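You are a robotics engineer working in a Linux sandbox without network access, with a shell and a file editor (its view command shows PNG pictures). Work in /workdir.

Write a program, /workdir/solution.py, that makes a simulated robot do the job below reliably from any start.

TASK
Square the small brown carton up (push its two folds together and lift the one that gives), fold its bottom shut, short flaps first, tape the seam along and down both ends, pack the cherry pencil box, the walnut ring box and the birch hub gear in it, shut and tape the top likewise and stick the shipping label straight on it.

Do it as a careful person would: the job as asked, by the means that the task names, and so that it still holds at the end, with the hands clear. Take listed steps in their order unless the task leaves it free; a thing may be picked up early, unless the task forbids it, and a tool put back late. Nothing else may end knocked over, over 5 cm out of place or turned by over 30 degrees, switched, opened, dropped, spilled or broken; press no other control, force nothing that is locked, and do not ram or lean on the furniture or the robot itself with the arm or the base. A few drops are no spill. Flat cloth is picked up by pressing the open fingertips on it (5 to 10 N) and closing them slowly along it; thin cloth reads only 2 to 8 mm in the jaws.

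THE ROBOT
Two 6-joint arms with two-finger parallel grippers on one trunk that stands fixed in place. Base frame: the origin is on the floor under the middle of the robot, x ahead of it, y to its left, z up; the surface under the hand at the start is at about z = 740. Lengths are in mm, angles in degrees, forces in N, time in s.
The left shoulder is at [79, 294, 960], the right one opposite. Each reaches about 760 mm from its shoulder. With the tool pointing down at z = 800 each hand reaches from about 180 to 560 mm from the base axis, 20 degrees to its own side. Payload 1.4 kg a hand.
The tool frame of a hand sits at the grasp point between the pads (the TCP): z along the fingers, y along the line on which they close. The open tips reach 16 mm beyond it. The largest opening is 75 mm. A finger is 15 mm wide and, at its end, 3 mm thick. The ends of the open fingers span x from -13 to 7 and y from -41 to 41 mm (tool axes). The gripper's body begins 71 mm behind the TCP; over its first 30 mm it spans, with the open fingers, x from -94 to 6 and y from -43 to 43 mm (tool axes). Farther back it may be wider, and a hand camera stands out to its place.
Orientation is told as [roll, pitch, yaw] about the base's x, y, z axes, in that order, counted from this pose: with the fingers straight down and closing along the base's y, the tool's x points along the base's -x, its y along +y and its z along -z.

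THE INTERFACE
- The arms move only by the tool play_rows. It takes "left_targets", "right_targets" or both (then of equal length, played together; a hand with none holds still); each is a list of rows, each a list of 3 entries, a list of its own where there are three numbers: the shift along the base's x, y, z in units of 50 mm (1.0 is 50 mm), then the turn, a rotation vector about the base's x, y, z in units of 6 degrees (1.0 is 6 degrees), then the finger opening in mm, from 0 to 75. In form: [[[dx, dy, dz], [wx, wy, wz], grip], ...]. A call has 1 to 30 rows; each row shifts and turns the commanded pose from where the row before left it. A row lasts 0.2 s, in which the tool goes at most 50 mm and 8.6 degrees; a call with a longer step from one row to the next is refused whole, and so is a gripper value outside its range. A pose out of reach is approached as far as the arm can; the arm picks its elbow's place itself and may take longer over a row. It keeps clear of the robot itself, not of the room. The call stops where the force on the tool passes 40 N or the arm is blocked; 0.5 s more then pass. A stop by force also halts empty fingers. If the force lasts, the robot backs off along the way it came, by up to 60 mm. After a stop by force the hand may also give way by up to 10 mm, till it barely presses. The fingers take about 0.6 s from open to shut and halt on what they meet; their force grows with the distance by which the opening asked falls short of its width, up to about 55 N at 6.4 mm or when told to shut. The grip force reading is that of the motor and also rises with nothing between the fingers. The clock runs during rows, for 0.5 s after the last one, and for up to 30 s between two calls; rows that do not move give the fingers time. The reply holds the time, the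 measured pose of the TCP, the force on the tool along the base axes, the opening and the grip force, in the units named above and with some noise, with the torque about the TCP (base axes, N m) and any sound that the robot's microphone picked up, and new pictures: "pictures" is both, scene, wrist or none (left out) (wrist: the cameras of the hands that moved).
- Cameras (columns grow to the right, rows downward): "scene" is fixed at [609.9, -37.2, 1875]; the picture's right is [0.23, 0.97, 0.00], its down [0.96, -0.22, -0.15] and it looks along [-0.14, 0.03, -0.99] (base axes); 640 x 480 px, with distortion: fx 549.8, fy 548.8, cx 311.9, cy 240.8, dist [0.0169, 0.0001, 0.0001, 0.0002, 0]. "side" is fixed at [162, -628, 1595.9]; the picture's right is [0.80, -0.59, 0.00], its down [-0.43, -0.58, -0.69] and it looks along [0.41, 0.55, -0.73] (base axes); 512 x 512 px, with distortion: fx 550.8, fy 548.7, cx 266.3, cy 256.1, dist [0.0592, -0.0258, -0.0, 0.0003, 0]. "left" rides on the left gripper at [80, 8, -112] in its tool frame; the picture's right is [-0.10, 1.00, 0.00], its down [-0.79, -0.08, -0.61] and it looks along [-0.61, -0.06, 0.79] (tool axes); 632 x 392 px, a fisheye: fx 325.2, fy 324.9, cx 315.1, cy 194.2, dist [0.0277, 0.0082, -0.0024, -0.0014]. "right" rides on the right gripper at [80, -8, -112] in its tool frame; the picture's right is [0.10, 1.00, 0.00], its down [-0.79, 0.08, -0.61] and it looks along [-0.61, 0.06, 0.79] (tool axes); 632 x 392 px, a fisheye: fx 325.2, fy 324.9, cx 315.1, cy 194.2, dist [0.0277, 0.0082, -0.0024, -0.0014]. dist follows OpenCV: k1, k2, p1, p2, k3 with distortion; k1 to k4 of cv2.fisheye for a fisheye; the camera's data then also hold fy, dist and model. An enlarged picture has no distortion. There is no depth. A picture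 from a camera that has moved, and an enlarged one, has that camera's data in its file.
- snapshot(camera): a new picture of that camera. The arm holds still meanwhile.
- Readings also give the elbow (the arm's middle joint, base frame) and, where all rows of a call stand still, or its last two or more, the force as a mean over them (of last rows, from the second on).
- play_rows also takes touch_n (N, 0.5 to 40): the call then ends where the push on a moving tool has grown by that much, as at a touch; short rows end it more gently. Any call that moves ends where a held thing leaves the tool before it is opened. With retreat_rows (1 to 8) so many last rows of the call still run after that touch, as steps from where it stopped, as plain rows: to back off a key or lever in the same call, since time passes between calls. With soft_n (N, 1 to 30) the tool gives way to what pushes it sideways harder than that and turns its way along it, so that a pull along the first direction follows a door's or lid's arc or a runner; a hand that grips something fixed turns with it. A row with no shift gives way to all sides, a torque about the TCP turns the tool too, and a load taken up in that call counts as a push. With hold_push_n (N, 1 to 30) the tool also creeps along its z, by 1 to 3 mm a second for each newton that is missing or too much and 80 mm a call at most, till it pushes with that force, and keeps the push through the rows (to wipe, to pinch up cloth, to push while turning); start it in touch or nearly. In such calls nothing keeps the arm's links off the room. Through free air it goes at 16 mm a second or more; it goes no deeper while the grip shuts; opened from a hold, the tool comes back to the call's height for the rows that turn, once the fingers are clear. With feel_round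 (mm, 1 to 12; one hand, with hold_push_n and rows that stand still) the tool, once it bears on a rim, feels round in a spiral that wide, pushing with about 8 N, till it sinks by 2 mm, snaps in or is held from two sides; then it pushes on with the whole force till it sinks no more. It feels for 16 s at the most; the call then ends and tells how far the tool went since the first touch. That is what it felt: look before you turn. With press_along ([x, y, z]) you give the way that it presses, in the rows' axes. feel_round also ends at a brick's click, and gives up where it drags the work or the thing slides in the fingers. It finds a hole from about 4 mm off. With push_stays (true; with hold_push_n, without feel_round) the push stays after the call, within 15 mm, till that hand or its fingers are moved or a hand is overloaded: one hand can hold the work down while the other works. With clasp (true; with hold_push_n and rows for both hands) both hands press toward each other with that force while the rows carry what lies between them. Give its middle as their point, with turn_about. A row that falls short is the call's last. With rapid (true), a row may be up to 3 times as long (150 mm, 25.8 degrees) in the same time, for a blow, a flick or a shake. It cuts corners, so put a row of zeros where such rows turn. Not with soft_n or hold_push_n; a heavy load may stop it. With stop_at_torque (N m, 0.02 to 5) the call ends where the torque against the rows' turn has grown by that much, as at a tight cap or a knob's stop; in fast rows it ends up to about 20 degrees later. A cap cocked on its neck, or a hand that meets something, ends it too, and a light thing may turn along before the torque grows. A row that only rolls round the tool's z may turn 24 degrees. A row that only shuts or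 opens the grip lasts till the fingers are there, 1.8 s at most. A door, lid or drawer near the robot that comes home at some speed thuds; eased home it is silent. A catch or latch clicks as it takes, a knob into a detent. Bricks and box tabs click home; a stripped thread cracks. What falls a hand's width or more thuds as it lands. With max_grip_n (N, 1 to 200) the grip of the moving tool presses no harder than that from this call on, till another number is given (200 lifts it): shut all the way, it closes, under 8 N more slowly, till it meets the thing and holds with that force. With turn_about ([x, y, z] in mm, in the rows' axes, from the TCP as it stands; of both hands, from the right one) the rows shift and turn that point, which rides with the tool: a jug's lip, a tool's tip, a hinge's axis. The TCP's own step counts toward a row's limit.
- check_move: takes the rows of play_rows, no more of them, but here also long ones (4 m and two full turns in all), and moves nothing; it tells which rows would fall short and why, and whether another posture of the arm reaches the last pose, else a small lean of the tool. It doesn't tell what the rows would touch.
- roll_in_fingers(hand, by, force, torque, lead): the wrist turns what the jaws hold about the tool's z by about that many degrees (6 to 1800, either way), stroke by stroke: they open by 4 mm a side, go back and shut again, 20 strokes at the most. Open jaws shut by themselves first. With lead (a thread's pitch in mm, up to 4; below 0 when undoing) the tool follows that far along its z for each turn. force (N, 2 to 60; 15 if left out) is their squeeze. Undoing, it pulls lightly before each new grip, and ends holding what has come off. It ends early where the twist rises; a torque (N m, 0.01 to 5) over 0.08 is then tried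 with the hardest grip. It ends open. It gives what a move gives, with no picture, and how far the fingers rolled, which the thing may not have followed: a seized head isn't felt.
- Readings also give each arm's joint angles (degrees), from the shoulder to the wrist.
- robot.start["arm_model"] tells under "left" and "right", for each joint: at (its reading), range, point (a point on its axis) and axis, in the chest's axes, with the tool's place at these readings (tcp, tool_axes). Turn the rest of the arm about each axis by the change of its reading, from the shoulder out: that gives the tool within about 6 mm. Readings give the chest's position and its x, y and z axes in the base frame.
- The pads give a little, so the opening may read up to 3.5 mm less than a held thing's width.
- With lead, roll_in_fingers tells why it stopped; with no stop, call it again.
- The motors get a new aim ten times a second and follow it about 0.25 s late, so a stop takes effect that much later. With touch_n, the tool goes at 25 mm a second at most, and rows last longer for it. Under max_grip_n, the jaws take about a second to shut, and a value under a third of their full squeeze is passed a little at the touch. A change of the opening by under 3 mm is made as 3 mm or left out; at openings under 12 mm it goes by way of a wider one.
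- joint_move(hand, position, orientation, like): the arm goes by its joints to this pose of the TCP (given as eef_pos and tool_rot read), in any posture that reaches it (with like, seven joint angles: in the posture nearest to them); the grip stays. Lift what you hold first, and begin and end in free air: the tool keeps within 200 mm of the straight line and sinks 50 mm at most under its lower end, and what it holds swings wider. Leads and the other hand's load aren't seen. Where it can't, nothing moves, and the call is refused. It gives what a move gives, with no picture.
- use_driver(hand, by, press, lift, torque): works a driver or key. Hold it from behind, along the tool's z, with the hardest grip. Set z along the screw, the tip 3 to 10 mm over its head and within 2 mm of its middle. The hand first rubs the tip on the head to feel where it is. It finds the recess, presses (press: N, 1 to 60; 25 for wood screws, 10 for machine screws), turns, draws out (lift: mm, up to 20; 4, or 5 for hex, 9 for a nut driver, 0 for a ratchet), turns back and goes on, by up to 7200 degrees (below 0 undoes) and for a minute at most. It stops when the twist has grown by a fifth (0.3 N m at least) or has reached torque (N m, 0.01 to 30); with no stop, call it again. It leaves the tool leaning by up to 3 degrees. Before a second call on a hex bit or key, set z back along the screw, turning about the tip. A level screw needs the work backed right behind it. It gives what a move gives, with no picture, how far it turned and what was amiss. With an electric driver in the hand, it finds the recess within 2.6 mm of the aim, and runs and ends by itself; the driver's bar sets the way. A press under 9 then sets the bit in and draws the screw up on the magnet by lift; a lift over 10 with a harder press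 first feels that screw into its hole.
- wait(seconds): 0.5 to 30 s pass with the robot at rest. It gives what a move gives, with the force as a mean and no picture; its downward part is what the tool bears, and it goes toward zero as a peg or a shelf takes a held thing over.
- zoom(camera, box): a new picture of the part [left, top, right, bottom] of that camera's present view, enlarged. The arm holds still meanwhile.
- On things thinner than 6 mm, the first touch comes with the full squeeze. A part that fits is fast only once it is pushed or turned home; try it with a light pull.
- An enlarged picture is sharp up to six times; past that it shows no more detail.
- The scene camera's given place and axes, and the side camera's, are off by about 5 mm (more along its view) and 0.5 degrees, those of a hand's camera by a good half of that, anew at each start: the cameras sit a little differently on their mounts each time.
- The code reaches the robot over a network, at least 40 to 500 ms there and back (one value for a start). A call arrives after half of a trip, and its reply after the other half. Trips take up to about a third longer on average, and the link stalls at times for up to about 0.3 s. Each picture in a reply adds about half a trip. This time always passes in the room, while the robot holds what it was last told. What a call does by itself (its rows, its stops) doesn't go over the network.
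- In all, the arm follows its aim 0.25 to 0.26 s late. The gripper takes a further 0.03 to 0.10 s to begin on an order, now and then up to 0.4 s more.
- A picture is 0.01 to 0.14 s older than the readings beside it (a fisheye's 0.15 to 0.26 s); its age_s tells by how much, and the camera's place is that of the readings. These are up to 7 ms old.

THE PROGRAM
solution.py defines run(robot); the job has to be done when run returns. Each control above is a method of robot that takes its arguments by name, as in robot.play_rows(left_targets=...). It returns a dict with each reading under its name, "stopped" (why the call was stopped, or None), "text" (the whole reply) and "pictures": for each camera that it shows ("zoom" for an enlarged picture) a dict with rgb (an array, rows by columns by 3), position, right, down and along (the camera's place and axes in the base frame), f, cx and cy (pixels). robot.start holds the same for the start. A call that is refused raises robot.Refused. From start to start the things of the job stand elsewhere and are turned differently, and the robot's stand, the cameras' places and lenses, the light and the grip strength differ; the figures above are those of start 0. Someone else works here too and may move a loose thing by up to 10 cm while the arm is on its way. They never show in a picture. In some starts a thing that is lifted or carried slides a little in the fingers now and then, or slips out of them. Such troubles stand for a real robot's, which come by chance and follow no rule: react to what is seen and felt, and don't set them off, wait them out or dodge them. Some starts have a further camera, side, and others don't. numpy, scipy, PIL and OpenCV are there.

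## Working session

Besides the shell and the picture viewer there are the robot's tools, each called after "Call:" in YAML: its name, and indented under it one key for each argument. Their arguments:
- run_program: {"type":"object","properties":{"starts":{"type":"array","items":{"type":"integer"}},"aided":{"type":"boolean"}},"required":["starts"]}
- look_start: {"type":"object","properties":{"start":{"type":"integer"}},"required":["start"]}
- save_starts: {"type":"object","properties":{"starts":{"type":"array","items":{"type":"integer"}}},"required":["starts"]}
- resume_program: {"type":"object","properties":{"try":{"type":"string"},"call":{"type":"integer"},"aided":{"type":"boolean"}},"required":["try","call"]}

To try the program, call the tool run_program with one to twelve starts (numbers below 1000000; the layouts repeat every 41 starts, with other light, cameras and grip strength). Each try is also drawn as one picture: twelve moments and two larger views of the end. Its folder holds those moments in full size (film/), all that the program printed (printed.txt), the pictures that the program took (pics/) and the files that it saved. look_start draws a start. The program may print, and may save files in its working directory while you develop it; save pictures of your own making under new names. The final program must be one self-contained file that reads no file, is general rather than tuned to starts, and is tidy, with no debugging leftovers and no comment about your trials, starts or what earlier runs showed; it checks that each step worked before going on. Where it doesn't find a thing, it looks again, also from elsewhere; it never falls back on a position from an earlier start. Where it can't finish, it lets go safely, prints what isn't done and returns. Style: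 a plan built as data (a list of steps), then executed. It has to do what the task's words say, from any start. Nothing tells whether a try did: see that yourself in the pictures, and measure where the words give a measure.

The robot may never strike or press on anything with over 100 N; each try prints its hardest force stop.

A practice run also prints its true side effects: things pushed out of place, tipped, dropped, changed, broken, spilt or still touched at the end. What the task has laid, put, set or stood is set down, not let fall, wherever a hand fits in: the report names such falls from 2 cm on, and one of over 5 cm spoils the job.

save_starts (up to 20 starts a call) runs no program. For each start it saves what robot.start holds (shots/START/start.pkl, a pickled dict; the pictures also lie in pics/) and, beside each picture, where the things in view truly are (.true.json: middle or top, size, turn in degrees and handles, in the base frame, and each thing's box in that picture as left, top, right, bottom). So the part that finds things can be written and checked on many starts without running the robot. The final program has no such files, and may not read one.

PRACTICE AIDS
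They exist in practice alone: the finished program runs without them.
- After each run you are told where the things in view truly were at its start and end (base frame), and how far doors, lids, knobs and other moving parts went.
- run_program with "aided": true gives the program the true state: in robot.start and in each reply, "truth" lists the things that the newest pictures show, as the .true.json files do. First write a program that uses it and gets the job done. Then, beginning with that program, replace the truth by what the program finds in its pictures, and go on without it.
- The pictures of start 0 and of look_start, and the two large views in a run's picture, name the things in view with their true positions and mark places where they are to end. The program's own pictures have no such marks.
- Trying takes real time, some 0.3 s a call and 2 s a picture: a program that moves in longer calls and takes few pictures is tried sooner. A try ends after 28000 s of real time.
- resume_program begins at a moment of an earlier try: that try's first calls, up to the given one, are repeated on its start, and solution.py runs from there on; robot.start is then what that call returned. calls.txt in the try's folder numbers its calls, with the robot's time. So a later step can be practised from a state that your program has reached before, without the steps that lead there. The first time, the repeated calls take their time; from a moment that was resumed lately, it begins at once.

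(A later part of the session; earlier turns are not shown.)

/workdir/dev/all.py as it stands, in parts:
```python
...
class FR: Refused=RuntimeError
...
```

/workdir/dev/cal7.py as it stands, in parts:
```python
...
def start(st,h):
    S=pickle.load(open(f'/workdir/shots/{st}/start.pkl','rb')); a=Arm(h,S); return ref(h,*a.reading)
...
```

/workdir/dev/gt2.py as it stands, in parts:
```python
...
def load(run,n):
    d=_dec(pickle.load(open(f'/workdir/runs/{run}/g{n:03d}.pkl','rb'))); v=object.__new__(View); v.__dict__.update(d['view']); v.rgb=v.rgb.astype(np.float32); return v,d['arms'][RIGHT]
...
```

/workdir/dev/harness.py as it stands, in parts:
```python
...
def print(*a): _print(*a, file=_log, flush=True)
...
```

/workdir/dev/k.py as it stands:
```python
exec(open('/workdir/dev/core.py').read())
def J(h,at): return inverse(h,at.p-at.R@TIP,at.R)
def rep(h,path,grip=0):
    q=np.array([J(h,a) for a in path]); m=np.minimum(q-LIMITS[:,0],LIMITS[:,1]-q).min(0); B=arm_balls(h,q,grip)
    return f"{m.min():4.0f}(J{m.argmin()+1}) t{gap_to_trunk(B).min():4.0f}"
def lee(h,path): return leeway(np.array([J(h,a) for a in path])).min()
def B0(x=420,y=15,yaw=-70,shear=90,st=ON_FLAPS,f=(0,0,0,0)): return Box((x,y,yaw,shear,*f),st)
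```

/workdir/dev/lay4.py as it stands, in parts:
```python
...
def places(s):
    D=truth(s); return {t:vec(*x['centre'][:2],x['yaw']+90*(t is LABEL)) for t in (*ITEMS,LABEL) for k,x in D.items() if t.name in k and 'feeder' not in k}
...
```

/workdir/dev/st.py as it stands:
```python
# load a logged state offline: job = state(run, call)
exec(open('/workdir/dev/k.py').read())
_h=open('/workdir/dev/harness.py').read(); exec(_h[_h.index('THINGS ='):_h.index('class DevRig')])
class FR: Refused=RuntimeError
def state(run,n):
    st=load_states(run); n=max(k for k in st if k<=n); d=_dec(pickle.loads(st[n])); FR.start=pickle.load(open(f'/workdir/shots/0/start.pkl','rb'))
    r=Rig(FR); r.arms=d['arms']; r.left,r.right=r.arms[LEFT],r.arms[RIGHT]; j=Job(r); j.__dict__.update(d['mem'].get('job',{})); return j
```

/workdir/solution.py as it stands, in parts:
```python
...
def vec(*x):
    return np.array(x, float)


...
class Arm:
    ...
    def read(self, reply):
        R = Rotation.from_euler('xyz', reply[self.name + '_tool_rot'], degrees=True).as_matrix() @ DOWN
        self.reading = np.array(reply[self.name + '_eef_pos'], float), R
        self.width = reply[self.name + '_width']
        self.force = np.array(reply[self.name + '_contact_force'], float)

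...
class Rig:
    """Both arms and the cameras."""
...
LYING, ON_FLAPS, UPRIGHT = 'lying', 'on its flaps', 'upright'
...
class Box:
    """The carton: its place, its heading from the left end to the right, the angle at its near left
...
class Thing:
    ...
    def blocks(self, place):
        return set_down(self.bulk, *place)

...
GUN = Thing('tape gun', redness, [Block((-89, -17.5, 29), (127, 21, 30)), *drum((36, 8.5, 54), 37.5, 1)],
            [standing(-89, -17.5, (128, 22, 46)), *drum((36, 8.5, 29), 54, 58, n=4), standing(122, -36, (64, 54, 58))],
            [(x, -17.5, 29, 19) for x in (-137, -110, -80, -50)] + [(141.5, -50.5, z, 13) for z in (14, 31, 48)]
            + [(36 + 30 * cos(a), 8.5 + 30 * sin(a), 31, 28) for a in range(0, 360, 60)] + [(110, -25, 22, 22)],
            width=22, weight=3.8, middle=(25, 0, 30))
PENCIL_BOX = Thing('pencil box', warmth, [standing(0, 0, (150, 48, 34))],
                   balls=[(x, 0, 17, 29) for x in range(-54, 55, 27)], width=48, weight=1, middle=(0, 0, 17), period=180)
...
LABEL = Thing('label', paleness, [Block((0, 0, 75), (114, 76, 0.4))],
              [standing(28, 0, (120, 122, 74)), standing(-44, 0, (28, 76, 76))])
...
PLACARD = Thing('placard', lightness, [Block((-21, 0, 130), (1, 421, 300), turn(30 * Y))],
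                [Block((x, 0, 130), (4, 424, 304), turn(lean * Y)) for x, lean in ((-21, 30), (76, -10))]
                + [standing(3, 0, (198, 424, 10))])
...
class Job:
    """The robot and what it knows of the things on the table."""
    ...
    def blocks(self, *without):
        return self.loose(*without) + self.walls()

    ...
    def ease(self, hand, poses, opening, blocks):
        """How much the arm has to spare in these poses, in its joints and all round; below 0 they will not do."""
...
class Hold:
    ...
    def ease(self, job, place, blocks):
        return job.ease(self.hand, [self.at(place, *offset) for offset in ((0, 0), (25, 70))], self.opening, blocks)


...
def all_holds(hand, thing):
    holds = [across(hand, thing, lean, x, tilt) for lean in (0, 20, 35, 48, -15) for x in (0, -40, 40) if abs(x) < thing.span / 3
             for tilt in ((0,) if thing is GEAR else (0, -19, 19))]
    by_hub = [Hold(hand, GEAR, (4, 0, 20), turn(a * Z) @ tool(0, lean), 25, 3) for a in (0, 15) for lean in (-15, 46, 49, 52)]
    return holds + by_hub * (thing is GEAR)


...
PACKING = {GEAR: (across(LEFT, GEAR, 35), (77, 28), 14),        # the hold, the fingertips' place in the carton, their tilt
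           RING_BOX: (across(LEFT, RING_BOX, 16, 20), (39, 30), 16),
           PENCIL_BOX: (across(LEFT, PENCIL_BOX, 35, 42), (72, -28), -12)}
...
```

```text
truly, at the start (base frame, mm): small brown carton middle [404.0, 39.0, 742.0], turned -79.0 degrees; cherry pencil box middle [427.0, 469.0, 757.0], turned 21.0 degrees; small brown carton inside top [360.0, 31.0, 818.0], turned -79.0 degrees; walnut ring box middle [486.0, 224.0, 760.0], turned -32.0 degrees; birch hub gear middle [406.0, 321.0, 754.0], turned -99.0 degrees; shipping label middle [485.0, -312.0, 815.0], turned -106.0 degrees; small brown carton left wall middle [397.0, 74.0, 748.0], turned to 2.0 degrees (shut 90.0, open 0.0); small brown carton left bottom flap middle [314.0, 57.0, 748.0], turned to 0.0 degrees (shut 90.0, open 0.0); label feeder middle [510.0, -319.0, 777.0], turned -106.0 degrees; red tape gun middle [500.0, -468.0, 769.0], turned 13.0 degrees; small brown carton left top flap middle [480.0, 90.0, 748.0], turned to 0.0 degrees (shut 90.0, open 0.0); small brown carton front bottom flap middle [317.0, 22.0, 742.0], turned to 0.0 degrees (shut 90.0, open 0.0); small brown carton front top flap middle [491.0, 56.0, 742.0], turned to 0.0 degrees (shut 90.0, open 0.0); small brown carton right bottom flap middle [356.0, -159.0, 744.0], turned to -0.0 degrees (shut 90.0, open 0.0); small brown carton back bottom flap middle [345.0, -125.0, 751.0], turned to 0.0 degrees (shut 90.0, open 0.0); small brown carton right wall middle [439.0, -143.0, 744.0], turned to 2.0 degrees (shut 90.0, open 0.0)
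truly, at the end (base frame, mm): small brown carton middle [483.0, 5.0, 792.0], turned -40.0 degrees; cherry pencil box middle [438.0, -94.0, 764.0], turned -39.0 degrees; small brown carton inside top [434.0, -54.0, 748.0], turned -40.0 degrees; walnut ring box middle [464.0, -36.0, 765.0], turned -134.0 degrees; birch hub gear middle [515.0, -79.0, 761.0], turned -157.0 degrees; shipping label middle [463.0, -32.0, 845.0], turned -131.0 degrees; label feeder middle [510.0, -319.0, 777.0], turned -106.0 degrees; small brown carton back top flap middle [412.0, -86.0, 843.0], turned to 90.0 degrees (shut 90.0, open 0.0); small brown carton back wall middle [387.0, -115.0, 792.0], turned to 91.5 degrees (shut 90.0, open 0.0); small brown carton right top flap middle [491.0, -103.0, 839.0], turned to 90.0 degrees (shut 90.0, open 0.0); red tape gun middle [498.0, -480.0, 769.0], turned 13.0 degrees; small brown carton right wall middle [521.0, -127.0, 792.0], turned to 88.5 degrees (shut 90.0, open 0.0); small brown carton left top flap middle [379.0, -7.0, 837.0], turned to 92.7 degrees (shut 90.0, open 0.0); small brown carton front top flap middle [459.0, -25.0, 843.0], turned to 90.3 degrees (shut 90.0, open 0.0); small brown carton left wall middle [350.0, 16.0, 792.0], turned to 88.5 degrees (shut 90.0, open 0.0); small brown carton back bottom flap middle [412.0, -86.0, 742.0], turned to 90.0 degrees (shut 90.0, open 0.0)
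truly, parts that move: small brown carton left wall turns from 90 (shut) to 0 (open) degrees: 2 at the start, 2 to 135 on the way, 88.5 at the end; small brown carton left bottom flap turns from 90 (shut) to 0 (open) degrees: 0 at the start, -6.1 to 166.3 on the way, 89.7 at the end; small brown carton left top flap turns from 90 (shut) to 0 (open) degrees: 0 at the start, -1.7 to 166.7 on the way, 92.7 at the end; small brown carton front bottom flap turns from 90 (shut) to 0 (open) degrees: 0 at the start, -3.9 to 90.4 on the way, 90 at the end; small brown carton front top flap turns from 90 (shut) to 0 (open) degrees: 0 at the start, -0.4 to 90.3 on the way, 90.3 at the end; small brown carton right bottom flap turns from 90 (shut) to 0 (open) degrees: -0 at the start, -5.6 to 98.8 on the way, 89.7 at the end; small brown carton back bottom flap turns from 90 (shut) to 0 (open) degrees: 0 at the start, -20.5 to 90.3 on the way, 90 at the end; small brown carton right wall turns from 90 (shut) to 0 (open) degrees: 2 at the start, 2 to 135 on the way, 88.5 at the end
The label is 0.9 degrees off straight.
The carton is packed, taped and labelled.

start 98: the program ran to its end; ended at 1240 s after 769 calls; force stops 0; side effects: none; picture: runs/105_start98/film.png
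truly, at the start (base frame, mm): small brown carton middle [422.0, -75.0, 742.0], turned -97.0 degrees; cherry pencil box middle [329.0, 339.0, 757.0], turned -96.0 degrees; small brown carton inside top [377.0, -69.0, 818.0], turned -97.0 degrees; walnut ring box middle [532.0, 164.0, 760.0], turned 42.0 degrees; birch hub gear middle [297.0, 123.0, 754.0], turned 56.0 degrees; shipping label middle [451.0, -416.0, 815.0], turned -83.0 degrees; small brown carton back bottom flap middle [314.0, -212.0, 751.0], turned to 0.0 degrees (shut 90.0, open 0.0); small brown carton front bottom flap middle [334.0, -64.0, 742.0], turned to 0.0 degrees (shut 90.0, open 0.0); small brown carton left bottom flap middle [342.0, -29.0, 748.0], turned to 0.0 degrees (shut 90.0, open 0.0); small brown carton right bottom flap middle [314.0, -248.0, 744.0], turned to -0.0 degrees (shut 90.0, open 0.0); small brown carton back wall middle [403.0, -224.0, 751.0], turned to 178.0 degrees (shut 90.0, open 0.0); small brown carton left wall middle [426.0, -40.0, 748.0], turned to 2.0 degrees (shut 90.0, open 0.0); small brown carton right wall middle [398.0, -259.0, 744.0], turned to 2.0 degrees (shut 90.0, open 0.0); small brown carton back top flap middle [491.0, -235.0, 751.0], turned to 0.0 degrees (shut 90.0, open 0.0); small brown carton front top flap middle [510.0, -86.0, 742.0], turned to 0.0 degrees (shut 90.0, open 0.0); small brown carton left top flap middle [510.0, -51.0, 748.0], turned to 0.0 degrees (shut 90.0, open 0.0)
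truly, at the end (base frame, mm): small brown carton middle [462.0, 13.0, 792.0], turned -41.0 degrees; cherry pencil box middle [415.0, -86.0, 764.0], turned 140.0 degrees; small brown carton inside top [412.0, -45.0, 748.0], turned -41.0 degrees; walnut ring box middle [441.0, -27.0, 765.0], turned 45.0 degrees; birch hub gear middle [490.0, -71.0, 761.0], turned 81.0 degrees; shipping label middle [432.0, -16.0, 845.0], turned 50.0 degrees; label feeder middle [476.0, -413.0, 777.0], turned -83.0 degrees; small brown carton back top flap middle [391.0, -78.0, 843.0], turned to 90.0 degrees (shut 90.0, open 0.0); small brown carton back wall middle [366.0, -107.0, 792.0], turned to 92.3 degrees (shut 90.0, open 0.0); small brown carton right top flap middle [469.0, -96.0, 839.0], turned to 90.0 degrees (shut 90.0, open 0.0); red tape gun middle [393.0, -560.0, 769.0], turned -1.0 degrees; small brown carton right wall middle [499.0, -120.0, 792.0], turned to 87.7 degrees (shut 90.0, open 0.0); small brown carton left top flap middle [359.0, 2.0, 837.0], turned to 92.6 degrees (shut 90.0, open 0.0); small brown carton left wall middle [329.0, 26.0, 792.0], turned to 87.7 degrees (shut 90.0, open 0.0); small brown carton front top flap middle [437.0, -16.0, 843.0], turned to 90.3 degrees (shut 90.0, open 0.0); small brown carton back bottom flap middle [391.0, -78.0, 742.0], turned to 90.0 degrees (shut 90.0, open 0.0)
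truly, parts that move: small brown carton back bottom flap turns from 90 (shut) to 0 (open) degrees: 0 at the start, -21.8 to 90.3 on the way, 90 at the end; small brown carton front bottom flap turns from 90 (shut) to 0 (open) degrees: 0 at the start, -5.3 to 90.4 on the way, 90 at the end; small brown carton left bottom flap turns from 90 (shut) to 0 (open) degrees: 0 at the start, -5.9 to 165.2 on the way, 89.7 at the end; small brown carton right bottom flap turns from 90 (shut) to 0 (open) degrees: -0 at the start, -5.5 to 99.7 on the way, 89.7 at the end; small brown carton back wall turns from 90 (shut) to 0 (open) degrees: 178 at the start, 45 to 178 on the way, 92.3 at the end; small brown carton left wall turns from 90 (shut) to 0 (open) degrees: 2 at the start, 2 to 135 on the way, 87.7 at the end; small brown carton right wall turns from 90 (shut) to 0 (open) degrees: 2 at the start, 2 to 135 on the way, 87.7 at the end; small brown carton back top flap turns from 90 (shut) to 0 (open) degrees: 0 at the start, -3.2 to 90.4 on the way, 90 at the end
The label is 0.6 degrees off straight.
The carton is packed, taped and labelled.

start 99: the program ran to its end; ended at 1541 s after 796 calls; force stops 0; side effects: none; picture: runs/105_start99/film.png
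truly, at the start (base frame, mm): small brown carton middle [261.0, -61.0, 742.0], turned -67.0 degrees; cherry pencil box middle [424.0, 274.0, 757.0], turned 63.0 degrees; small brown carton inside top [220.0, -79.0, 818.0], turned -67.0 degrees; walnut ring box middle [506.0, 101.0, 760.0], turned -8.0 degrees; birch hub gear middle [395.0, 130.0, 754.0], turned -115.0 degrees; shipping label middle [557.0, -389.0, 815.0], turned -102.0 degrees; small brown carton back wall middle [320.0, -199.0, 751.0], turned to 178.0 degrees (shut 90.0, open 0.0); small brown carton right wall middle [334.0, -231.0, 744.0], turned to 2.0 degrees (shut 90.0, open 0.0); small brown carton back top flap middle [402.0, -164.0, 751.0], turned to 0.0 degrees (shut 90.0, open 0.0); small brown carton left top flap middle [325.0, 5.0, 748.0], turned to 0.0 degrees (shut 90.0, open 0.0); small brown carton back bottom flap middle [239.0, -234.0, 751.0], turned to 0.0 degrees (shut 90.0, open 0.0); small brown carton right bottom flap middle [256.0, -265.0, 744.0], turned to -0.0 degrees (shut 90.0, open 0.0); small brown carton front top flap middle [343.0, -26.0, 742.0], turned to 0.0 degrees (shut 90.0, open 0.0); small brown carton left wall middle [247.0, -29.0, 748.0], turned to 2.0 degrees (shut 90.0, open 0.0); small brown carton front bottom flap middle [179.0, -96.0, 742.0], turned to 0.0 degrees (shut 90.0, open 0.0); small brown carton left bottom flap middle [169.0, -62.0, 748.0], turned to 0.0 degrees (shut 90.0, open 0.0)
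truly, at the end (base frame, mm): small brown carton middle [483.0, 10.0, 792.0], turned -41.0 degrees; cherry pencil box middle [436.0, -85.0, 764.0], turned -39.0 degrees; birch hub gear middle [502.0, -68.0, 761.0], turned -105.0 degrees; shipping label middle [460.0, -31.0, 845.0], turned -132.0 degrees; small brown carton back top flap middle [410.0, -80.0, 843.0], turned to 89.9 degrees (shut 90.0, open 0.0); small brown carton back wall middle [385.0, -109.0, 792.0], turned to 92.0 degrees (shut 90.0, open 0.0); small brown carton right top flap middle [489.0, -99.0, 839.0], turned to 89.9 degrees (shut 90.0, open 0.0); red tape gun middle [395.0, -566.0, 769.0], turned -2.0 degrees; label feeder middle [582.0, -394.0, 777.0], turned -102.0 degrees; small brown carton right wall middle [518.0, -123.0, 792.0], turned to 88.0 degrees (shut 90.0, open 0.0); small brown carton front top flap middle [458.0, -19.0, 843.0], turned to 90.3 degrees (shut 90.0, open 0.0); small brown carton left top flap middle [380.0, 0.0, 836.0], turned to 94.3 degrees (shut 90.0, open 0.0); small brown carton left wall middle [350.0, 25.0, 792.0], turned to 88.0 degrees (shut 90.0, open 0.0); small brown carton back bottom flap middle [410.0, -80.0, 742.0], turned to 90.0 degrees (shut 90.0, open 0.0); small brown carton right bottom flap middle [489.0, -99.0, 745.0], turned to 89.7 degrees (shut 90.0, open 0.0)
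truly, parts that move: small brown carton back wall turns from 90 (shut) to 0 (open) degrees: 178 at the start, 45 to 178 on the way, 92 at the end; small brown carton right wall turns from 90 (shut) to 0 (open) degrees: 2 at the start, 2 to 135 on the way, 88 at the end; small brown carton back top flap turns from 90 (shut) to 0 (open) degrees: 0 at the start, -1.2 to 90.3 on the way, 89.9 at the end; small brown carton left top flap turns from 90 (shut) to 0 (open) degrees: 0 at the start, -1.4 to 168.2 on the way, 94.3 at the end; small brown carton back bottom flap turns from 90 (shut) to 0 (open) degrees: 0 at the start, -21.6 to 90.3 on the way, 90 at the end; small brown carton right bottom flap turns from 90 (shut) to 0 (open) degrees: -0 at the start, -5.3 to 97.3 on the way, 89.7 at the end; small brown carton front top flap turns from 90 (shut) to 0 (open) degrees: 0 at the start, -0.4 to 90.4 on the way, 90.3 at the end; small brown carton left wall turns from 90 (shut) to 0 (open) degrees: 2 at the start, 2 to 135 on the way, 88 at the end
The label is 0.6 degrees off straight.
The carton is packed, taped and labelled.

start 100: the program ran to its end; ended at 1375 s after 829 calls; force stops 0; side effects: none; picture: runs/105_start100/film.png
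truly, at the start (base frame, mm): small brown carton middle [461.0, 125.0, 742.0], turned -55.0 degrees; cherry pencil box middle [523.0, 449.0, 757.0], turned -53.0 degrees; small brown carton inside top [424.0, 99.0, 818.0], turned -55.0 degrees; walnut ring box middle [588.0, 313.0, 760.0], turned 156.0 degrees; birch hub gear middle [643.0, 196.0, 754.0], turned 112.0 degrees; shipping label middle [596.0, -261.0, 815.0], turned -78.0 degrees; small brown carton front bottom flap middle [388.0, 73.0, 742.0], turned to 0.0 degrees (shut 90.0, open 0.0); small brown carton left bottom flap middle [371.0, 104.0, 748.0], turned to 0.0 degrees (shut 90.0, open 0.0); small brown carton left wall middle [441.0, 153.0, 748.0], turned to 2.0 degrees (shut 90.0, open 0.0); small brown carton back bottom flap middle [475.0, -49.0, 751.0], turned to 0.0 degrees (shut 90.0, open 0.0); small brown carton left top flap middle [510.0, 202.0, 748.0], turned to 0.0 degrees (shut 90.0, open 0.0); small brown carton right bottom flap middle [498.0, -76.0, 744.0], turned to -0.0 degrees (shut 90.0, open 0.0); small brown carton front top flap middle [533.0, 176.0, 742.0], turned to 0.0 degrees (shut 90.0, open 0.0); small brown carton back wall middle [547.0, 2.0, 751.0], turned to 178.0 degrees (shut 90.0, open 0.0); small brown carton right wall middle [568.0, -27.0, 744.0], turned to 2.0 degrees (shut 90.0, open 0.0); small brown carton back top flap middle [620.0, 53.0, 751.0], turned to 0.0 degrees (shut 90.0, open 0.0)
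truly, at the end (base frame, mm): small brown carton middle [480.0, 7.0, 792.0], turned -41.0 degrees; cherry pencil box middle [431.0, -89.0, 764.0], turned -40.0 degrees; small brown carton inside top [430.0, -51.0, 748.0], turned -41.0 degrees; walnut ring box middle [457.0, -40.0, 765.0], turned 139.0 degrees; birch hub gear middle [504.0, -74.0, 761.0], turned 75.0 degrees; shipping label middle [460.0, -32.0, 845.0], turned -132.0 degrees; small brown carton back top flap middle [409.0, -84.0, 843.0], turned to 90.0 degrees (shut 90.0, open 0.0); red tape gun middle [488.0, -422.0, 769.0], turned 6.0 degrees; small brown carton back wall middle [384.0, -113.0, 792.0], turned to 92.3 degrees (shut 90.0, open 0.0); small brown carton right top flap middle [487.0, -102.0, 839.0], turned to 89.9 degrees (shut 90.0, open 0.0); small brown carton right wall middle [517.0, -126.0, 792.0], turned to 87.7 degrees (shut 90.0, open 0.0); small brown carton front top flap middle [455.0, -22.0, 843.0], turned to 90.3 degrees (shut 90.0, open 0.0); small brown carton left top flap middle [377.0, -4.0, 837.0], turned to 92.8 degrees (shut 90.0, open 0.0); small brown carton back bottom flap middle [409.0, -84.0, 742.0], turned to 90.0 degrees (shut 90.0, open 0.0); label feeder middle [621.0, -255.0, 777.0], turned -78.0 degrees; small brown carton left wall middle [347.0, 19.0, 792.0], turned to 87.7 degrees (shut 90.0, open 0.0)
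truly, parts that move: small brown carton front bottom flap turns from 90 (shut) to 0 (open) degrees: 0 at the start, -4.1 to 90.4 on the way, 90 at the end; small brown carton left bottom flap turns from 90 (shut) to 0 (open) degrees: 0 at the start, -6.3 to 165.9 on the way, 89.7 at the end; small brown carton left wall turns from 90 (shut) to 0 (open) degrees: 2 at the start, 2 to 135 on the way, 87.7 at the end; small brown carton back bottom flap turns from 90 (shut) to 0 (open) degrees: 0 at the start, -21.7 to 90.3 on the way, 90 at the end; small brown carton left top flap turns from 90 (shut) to 0 (open) degrees: 0 at the start, -1.4 to 166.5 on the way, 92.8 at the end; small brown carton right bottom flap turns from 90 (shut) to 0 (open) degrees: -0 at the start, -5.6 to 101 on the way, 89.7 at the end; small brown carton front top flap turns from 90 (shut) to 0 (open) degrees: 0 at the start, -0.4 to 90.3 on the way, 90.3 at the end; small brown carton back wall turns from 90 (shut) to 0 (open) degrees: 178 at the start, 45 to 178 on the way, 92.3 at the end
Could not pack the ring box: the ring box is out of reach.
Could not pack the pencil box: the move was cut short: stopped in row 9 (left hand): the held thing left the tool; the commanded pose is now the measured one.
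The label is 1.1 degrees off straight.
The carton is packed, taped and labelled.

start 101: the program ran to its end; ended at 1315 s after 736 calls; force stops 0; side effects: none; picture: runs/105_start101/film.png
truly, at the start (base frame, mm): cherry pencil box middle [381.0, 326.0, 757.0], turned -28.0 degrees; small brown carton inside top [372.0, -130.0, 818.0], turned -121.0 degrees; walnut ring box middle [274.0, 215.0, 760.0], turned 105.0 degrees; birch hub gear middle [516.0, 223.0, 754.0], turned 151.0 degrees; shipping label middle [575.0, -403.0, 815.0], turned -116.0 degrees; small brown carton front bottom flap middle [334.0, -107.0, 742.0], turned to 0.0 degrees (shut 90.0, open 0.0); small brown carton left bottom flap middle [356.0, -79.0, 748.0], turned to 0.0 degrees (shut 90.0, open 0.0); small brown carton back bottom flap middle [257.0, -236.0, 751.0], turned to 0.0 degrees (shut 90.0, open 0.0); small brown carton left wall middle [429.0, -123.0, 748.0], turned to 2.0 degrees (shut 90.0, open 0.0); small brown carton back wall middle [333.0, -282.0, 751.0], turned to 178.0 degrees (shut 90.0, open 0.0); small brown carton right bottom flap middle [242.0, -268.0, 744.0], turned to -0.0 degrees (shut 90.0, open 0.0); small brown carton right wall middle [315.0, -312.0, 744.0], turned to 2.0 degrees (shut 90.0, open 0.0); small brown carton left top flap middle [501.0, -167.0, 748.0], turned to 0.0 degrees (shut 90.0, open 0.0); small brown carton front top flap middle [486.0, -199.0, 742.0], turned to 0.0 degrees (shut 90.0, open 0.0); small brown carton back top flap middle [409.0, -328.0, 751.0], turned to 0.0 degrees (shut 90.0, open 0.0); small brown carton right top flap middle [388.0, -356.0, 744.0], turned to -0.0 degrees (shut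 90.0, open 0.0)
truly, at the end (base frame, mm): small brown carton middle [470.0, 7.0, 792.0], turned -44.0 degrees; cherry pencil box middle [419.0, -92.0, 764.0], turned -44.0 degrees; small brown carton inside top [417.0, -48.0, 748.0], turned -44.0 degrees; walnut ring box middle [454.0, -42.0, 771.0], turned 140.0 degrees; shipping label middle [443.0, -29.0, 845.0], turned -134.0 degrees; small brown carton back top flap middle [395.0, -80.0, 843.0], turned to 89.9 degrees (shut 90.0, open 0.0); red tape gun middle [347.0, -559.0, 769.0], turned 14.0 degrees; small brown carton back wall middle [368.0, -108.0, 792.0], turned to 92.4 degrees (shut 90.0, open 0.0); small brown carton right top flap middle [472.0, -102.0, 839.0], turned to 90.0 degrees (shut 90.0, open 0.0); small brown carton right wall middle [500.0, -128.0, 792.0], turned to 87.6 degrees (shut 90.0, open 0.0); small brown carton left top flap middle [367.0, 2.0, 836.0], turned to 94.3 degrees (shut 90.0, open 0.0); label feeder middle [599.0, -415.0, 777.0], turned -116.0 degrees; small brown carton front top flap middle [444.0, -20.0, 843.0], turned to 90.3 degrees (shut 90.0, open 0.0); small brown carton left wall middle [338.0, 27.0, 792.0], turned to 87.6 degrees (shut 90.0, open 0.0); small brown carton back bottom flap middle [395.0, -80.0, 742.0], turned to 90.0 degrees (shut 90.0, open 0.0); small brown carton right bottom flap middle [472.0, -102.0, 745.0], turned to 89.7 degrees (shut 90.0, open 0.0)
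truly, parts that move: small brown carton front bottom flap turns from 90 (shut) to 0 (open) degrees: 0 at the start, -5.3 to 90.4 on the way, 90 at the end; small brown carton left bottom flap turns from 90 (shut) to 0 (open) degrees: 0 at the start, -5.8 to 166.2 on the way, 89.7 at the end; small brown carton back bottom flap turns from 90 (shut) to 0 (open) degrees: 0 at the start, -21.5 to 90.4 on the way, 90 at the end; small brown carton left wall turns from 90 (shut) to 0 (open) degrees: 2 at the start, 2 to 135 on the way, 87.6 at the end; small brown carton back wall turns from 90 (shut) to 0 (open) degrees: 178 at the start, 45 to 178 on the way, 92.4 at the end; small brown carton right bottom flap turns from 90 (shut) to 0 (open) degrees: -0 at the start, -3.6 to 105.4 on the way, 89.7 at the end; small brown carton right wall turns from 90 (shut) to 0 (open) degrees: 2 at the start, 2 to 135 on the way, 87.6 at the end; small brown carton left top flap turns from 90 (shut) to 0 (open) degrees: 0 at the start, -1.4 to 168.1 on the way, 94.3 at the end
Could not open the flat carton: the move was cut short: stopped in row 9 (right hand): the arm was blocked; the commanded pose is now the measured one.
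The label is 0.7 degrees off straight.
The carton is packed, taped and labelled.

start 102: the program ran to its end; ended at 1195 s after 737 calls; force stops 0; side effects: none; picture: runs/105_start102/film.png
truly, at the start (base frame, mm): small brown carton middle [345.0, 2.0, 742.0], turned -90.0 degrees; cherry pencil box middle [402.0, 336.0, 757.0], turned -5.0 degrees; small brown carton inside top [300.0, 2.0, 818.0], turned -90.0 degrees; walnut ring box middle [527.0, 273.0, 760.0], turned 154.0 degrees; birch hub gear middle [341.0, 204.0, 754.0], turned -171.0 degrees; shipping label middle [490.0, -383.0, 815.0], turned -90.0 degrees; small brown carton front bottom flap middle [256.0, 2.0, 742.0], turned to 0.0 degrees (shut 90.0, open 0.0); small brown carton back bottom flap middle [256.0, -148.0, 751.0], turned to 0.0 degrees (shut 90.0, open 0.0); small brown carton left bottom flap middle [260.0, 37.0, 748.0], turned to 0.0 degrees (shut 90.0, open 0.0); small brown carton back wall middle [345.0, -148.0, 751.0], turned to 178.0 degrees (shut 90.0, open 0.0); small brown carton left wall middle [345.0, 37.0, 748.0], turned to 2.0 degrees (shut 90.0, open 0.0); small brown carton right bottom flap middle [260.0, -183.0, 744.0], turned to -0.0 degrees (shut 90.0, open 0.0); small brown carton right wall middle [345.0, -183.0, 744.0], turned to 2.0 degrees (shut 90.0, open 0.0); small brown carton front top flap middle [434.0, 2.0, 742.0], turned to 0.0 degrees (shut 90.0, open 0.0); small brown carton back top flap middle [434.0, -148.0, 751.0], turned to 0.0 degrees (shut 90.0, open 0.0); small brown carton left top flap middle [430.0, 37.0, 748.0], turned to 0.0 degrees (shut 90.0, open 0.0)
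truly, at the end (base frame, mm): small brown carton middle [483.0, 5.0, 792.0], turned -39.0 degrees; cherry pencil box middle [440.0, -98.0, 764.0], turned -39.0 degrees; small brown carton inside top [435.0, -54.0, 748.0], turned -39.0 degrees; walnut ring box middle [461.0, -33.0, 763.0], turned 136.0 degrees; birch hub gear middle [508.0, -75.0, 761.0], turned 79.0 degrees; shipping label middle [413.0, -82.0, 846.0], turned 50.0 degrees; red tape gun middle [340.0, -501.0, 769.0], turned 17.0 degrees; label feeder middle [516.0, -383.0, 777.0], turned -90.0 degrees; small brown carton back top flap middle [414.0, -87.0, 843.0], turned to 90.2 degrees (shut 90.0, open 0.0); small brown carton back wall middle [390.0, -117.0, 792.0], turned to 91.6 degrees (shut 90.0, open 0.0); small brown carton right top flap middle [493.0, -103.0, 839.0], turned to 89.9 degrees (shut 90.0, open 0.0); small brown carton right wall middle [524.0, -126.0, 792.0], turned to 88.4 degrees (shut 90.0, open 0.0); small brown carton left top flap middle [380.0, -9.0, 837.0], turned to 93.4 degrees (shut 90.0, open 0.0); small brown carton front top flap middle [459.0, -24.0, 843.0], turned to 90.2 degrees (shut 90.0, open 0.0); small brown carton back bottom flap middle [414.0, -87.0, 742.0], turned to 90.0 degrees (shut 90.0, open 0.0); small brown carton left wall middle [350.0, 14.0, 792.0], turned to 88.4 degrees (shut 90.0, open 0.0)
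truly, parts that move: small brown carton front bottom flap turns from 90 (shut) to 0 (open) degrees: 0 at the start, -4.1 to 90.4 on the way, 90 at the end; small brown carton back bottom flap turns from 90 (shut) to 0 (open) degrees: 0 at the start, -19.9 to 90.3 on the way, 90 at the end; small brown carton left bottom flap turns from 90 (shut) to 0 (open) degrees: 0 at the start, -6.2 to 166.5 on the way, 89.7 at the end; small brown carton back wall turns from 90 (shut) to 0 (open) degrees: 178 at the start, 45 to 178 on the way, 91.6 at the end; small brown carton left wall turns from 90 (shut) to 0 (open) degrees: 2 at the start, 2 to 135 on the way, 88.4 at the end; small brown carton right bottom flap turns from 90 (shut) to 0 (open) degrees: -0 at the start, -5.7 to 101.7 on the way, 89.7 at the end; small brown carton right wall turns from 90 (shut) to 0 (open) degrees: 2 at the start, 2 to 135 on the way, 88.4 at the end; small brown carton front top flap turns from 90 (shut) to 0 (open) degrees: 0 at the start, -0.3 to 90.3 on the way, 90.2 at the end
The label is 0.6 degrees off straight.
The carton is packed, taped and labelled.

start 103: the program ran to its end; ended at 1467 s after 790 calls; force stops 0; side effects: none; picture: runs/105_start103/film.png
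truly, at the start (base frame, mm): small brown carton middle [343.0, -37.0, 742.0], turned -65.0 degrees; cherry pencil box middle [534.0, 260.0, 757.0], turned -96.0 degrees; small brown carton inside top [302.0, -55.0, 818.0], turned -65.0 degrees; walnut ring box middle [360.0, 179.0, 760.0], turned -51.0 degrees; birch hub gear middle [577.0, 67.0, 754.0], turned 18.0 degrees; shipping label middle [653.0, -371.0, 815.0], turned -72.0 degrees; small brown carton back bottom flap middle [325.0, -210.0, 751.0], turned to 0.0 degrees (shut 90.0, open 0.0); small brown carton back wall middle [406.0, -173.0, 751.0], turned to 178.0 degrees (shut 90.0, open 0.0); small brown carton right bottom flap middle [344.0, -240.0, 744.0], turned to -0.0 degrees (shut 90.0, open 0.0); small brown carton right wall middle [421.0, -205.0, 744.0], turned to 2.0 degrees (shut 90.0, open 0.0); small brown carton back top flap middle [486.0, -135.0, 751.0], turned to 0.0 degrees (shut 90.0, open 0.0); small brown carton front bottom flap middle [262.0, -74.0, 742.0], turned to 0.0 degrees (shut 90.0, open 0.0); small brown carton right top flap middle [498.0, -169.0, 744.0], turned to -0.0 degrees (shut 90.0, open 0.0); small brown carton left bottom flap middle [251.0, -41.0, 748.0], turned to 0.0 degrees (shut 90.0, open 0.0); small brown carton left wall middle [328.0, -5.0, 748.0], turned to 2.0 degrees (shut 90.0, open 0.0); small brown carton front top flap middle [423.0, 1.0, 742.0], turned to 0.0 degrees (shut 90.0, open 0.0)
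truly, at the end (base frame, mm): small brown carton middle [474.0, 4.0, 792.0], turned -38.0 degrees; cherry pencil box middle [430.0, -98.0, 764.0], turned -39.0 degrees; small brown carton inside top [427.0, -57.0, 748.0], turned -38.0 degrees; walnut ring box middle [456.0, -41.0, 765.0], turned -132.0 degrees; birch hub gear middle [507.0, -79.0, 761.0], turned -99.0 degrees; shipping label middle [441.0, -29.0, 845.0], turned 52.0 degrees; red tape gun middle [420.0, -458.0, 769.0], turned -16.0 degrees; small brown carton back top flap middle [404.0, -88.0, 843.0], turned to 89.9 degrees (shut 90.0, open 0.0); small brown carton back wall middle [380.0, -118.0, 792.0], turned to 90.5 degrees (shut 90.0, open 0.0); small brown carton right top flap middle [485.0, -103.0, 839.0], turned to 90.0 degrees (shut 90.0, open 0.0); small brown carton right wall middle [515.0, -126.0, 792.0], turned to 89.5 degrees (shut 90.0, open 0.0); small brown carton left top flap middle [370.0, -11.0, 837.0], turned to 93.9 degrees (shut 90.0, open 0.0); small brown carton front top flap middle [451.0, -26.0, 843.0], turned to 90.3 degrees (shut 90.0, open 0.0); small brown carton left wall middle [339.0, 12.0, 792.0], turned to 89.5 degrees (shut 90.0, open 0.0); small brown carton back bottom flap middle [404.0, -88.0, 742.0], turned to 90.0 degrees (shut 90.0, open 0.0); small brown carton right bottom flap middle [485.0, -103.0, 745.0], turned to 89.7 degrees (shut 90.0, open 0.0)
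truly, parts that move: small brown carton back bottom flap turns from 90 (shut) to 0 (open) degrees: 0 at the start, -22 to 90.3 on the way, 90 at the end; small brown carton back wall turns from 90 (shut) to 0 (open) degrees: 178 at the start, 45 to 178 on the way, 90.5 at the end; small brown carton right bottom flap turns from 90 (shut) to 0 (open) degrees: -0 at the start, -5.6 to 102.5 on the way, 89.7 at the end; small brown carton right wall turns from 90 (shut) to 0 (open) degrees: 2 at the start, 2 to 135 on the way, 89.5 at the end; small brown carton back top flap turns from 90 (shut) to 0 (open) degrees: 0 at the start, -2.2 to 90.4 on the way, 89.9 at the end; small brown carton front bottom flap turns from 90 (shut) to 0 (open) degrees: 0 at the start, -3.1 to 90.4 on the way, 90 at the end; small brown carton right top flap turns from 90 (shut) to 0 (open) degrees: -0 at the start, -1.6 to 102.4 on the way, 90 at the end; small brown carton left bottom flap turns from 90 (shut) to 0 (open) degrees: 0 at the start, -5.7 to 165.6 on the way, 89.7 at the end
The label is 0.2 degrees off straight.
The carton is packed, taped and labelled.
```

```bash
cd /workdir; md5sum solution.py final_v2.py; tail -32 runs/105_start93/calls.txt | awk '{printf "%s:%s:%s ", $1,$2,substr($4,1,4)}'; echo; ls runs/105_start93/pics | grep png | tail -22 | tr '\n' ' '; cat > dev/a17.py <<'E'
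exec(open('/workdir/dev/st.py').read())
LAY=pickle.load(open('/workdir/dev/lay.pkl','rb')); L=LAY[11]; print(L['table'])
FR.start=pickle.load(open('/workdir/shots/11/start.pkl','rb')); j=Job(Rig(FR)); j.table=L['table']; j.box=Box((439,2,-85,92,0,0,0,0),UPRIGHT)
j.places={PLACARD:L['placard'],LABEL:L['label'],GUN:vec(420,-574,23)}
for p in ((329,456,1),(326,450,1),(320,440,0),(330,462,1),(330,470,1)):
    j.places[PENCIL_BOX]=vec(*p); bl=j.blocks(PENCIL_BOX)
    print(p, round(PACKING[PENCIL_BOX][0].ease(j,vec(*p),bl),1), sorted((round(h.ease(j,vec(*p),bl),1) for h in all_holds(LEFT,PENCIL_BOX)),reverse=True)[:5])
E
python3 dev/a17.py; python3 dev/all.py 11 18 | cut -c1-250
```

```text
78c31580bc4d5c1b509d25c3a79f1ab4  solution.py
78c31580bc4d5c1b509d25c3a79f1ab4  final_v2.py
506:870.3:play 507:871.6:wait 508:872.4:play 509:873.8:wait 510:874.6:play 511:875.9:wait 512:877.5:play 513:878.9:wait 514:880.9:play 515:883.6:play 516:884.9:wait 517:886.0:play 518:887.4:play 519:892.0:play 520:895.8:play 521:897.2:wait 522:897.4:zoom 523:897.6:snap 524:901.7:play 525:902.9:play 526:904.6:play 527:906.0:play 528:908.3:play 529:910.2:play 530:911.5:wait 531:911.6:zoom 532:913.5:play 533:914.7:play 534:916.0:wait 535:916.1:zoom 536:918.0:play 537:919.2:play 
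471_right.png 494_zoom.png 495_left.png 496_right.png 497_left.png 498_right.png 501_zoom.png 502_left.png 512_zoom.png 513_left.png 520_zoom.png 521_left.png 540_zoom.png 541_left.png 544_zoom.png 545_left.png 552_zoom.png 553_left.png 571_zoom.png 572_left.png 580_zoom.png 584_zoom.png [ 584.2 -125.     0. ]
(329, 456, 1) -125.3 [np.float64(-57.1), np.float64(-57.5), np.float64(-57.7), np.float64(-58.5), np.float64(-59.1)]
(326, 450, 1) -112.0 [np.float64(-45.1), np.float64(-45.7), np.float64(-46.5), np.float64(-47.1), np.float64(-47.1)]
(320, 440, 0) -92.9 [np.float64(-26.7), np.float64(-26.7), np.float64(-26.7), np.float64(-26.8), np.float64(-26.8)]
(330, 462, 1) -139.0 [np.float64(-59.1), np.float64(-69.1), np.float64(-69.7), np.float64(-70.5), np.float64(-71.1)]
(330, 470, 1) -157.5 [np.float64(-61.0), np.float64(-85.1), np.float64(-85.7), np.float64(-86.5), np.float64(-87.1)]
11 [435, -50][432, -55] ringL[420,320,0] pencL[320,320,-90] tapeR[424,-565,26] |   LBL (-40, 1) 6,14 6,(35, 180, 44)
18 [430, 40][432, -55] tapeR[488,-428,41] |   LBL (20, -1) 5,21 1,(-35, 0, 23)
```

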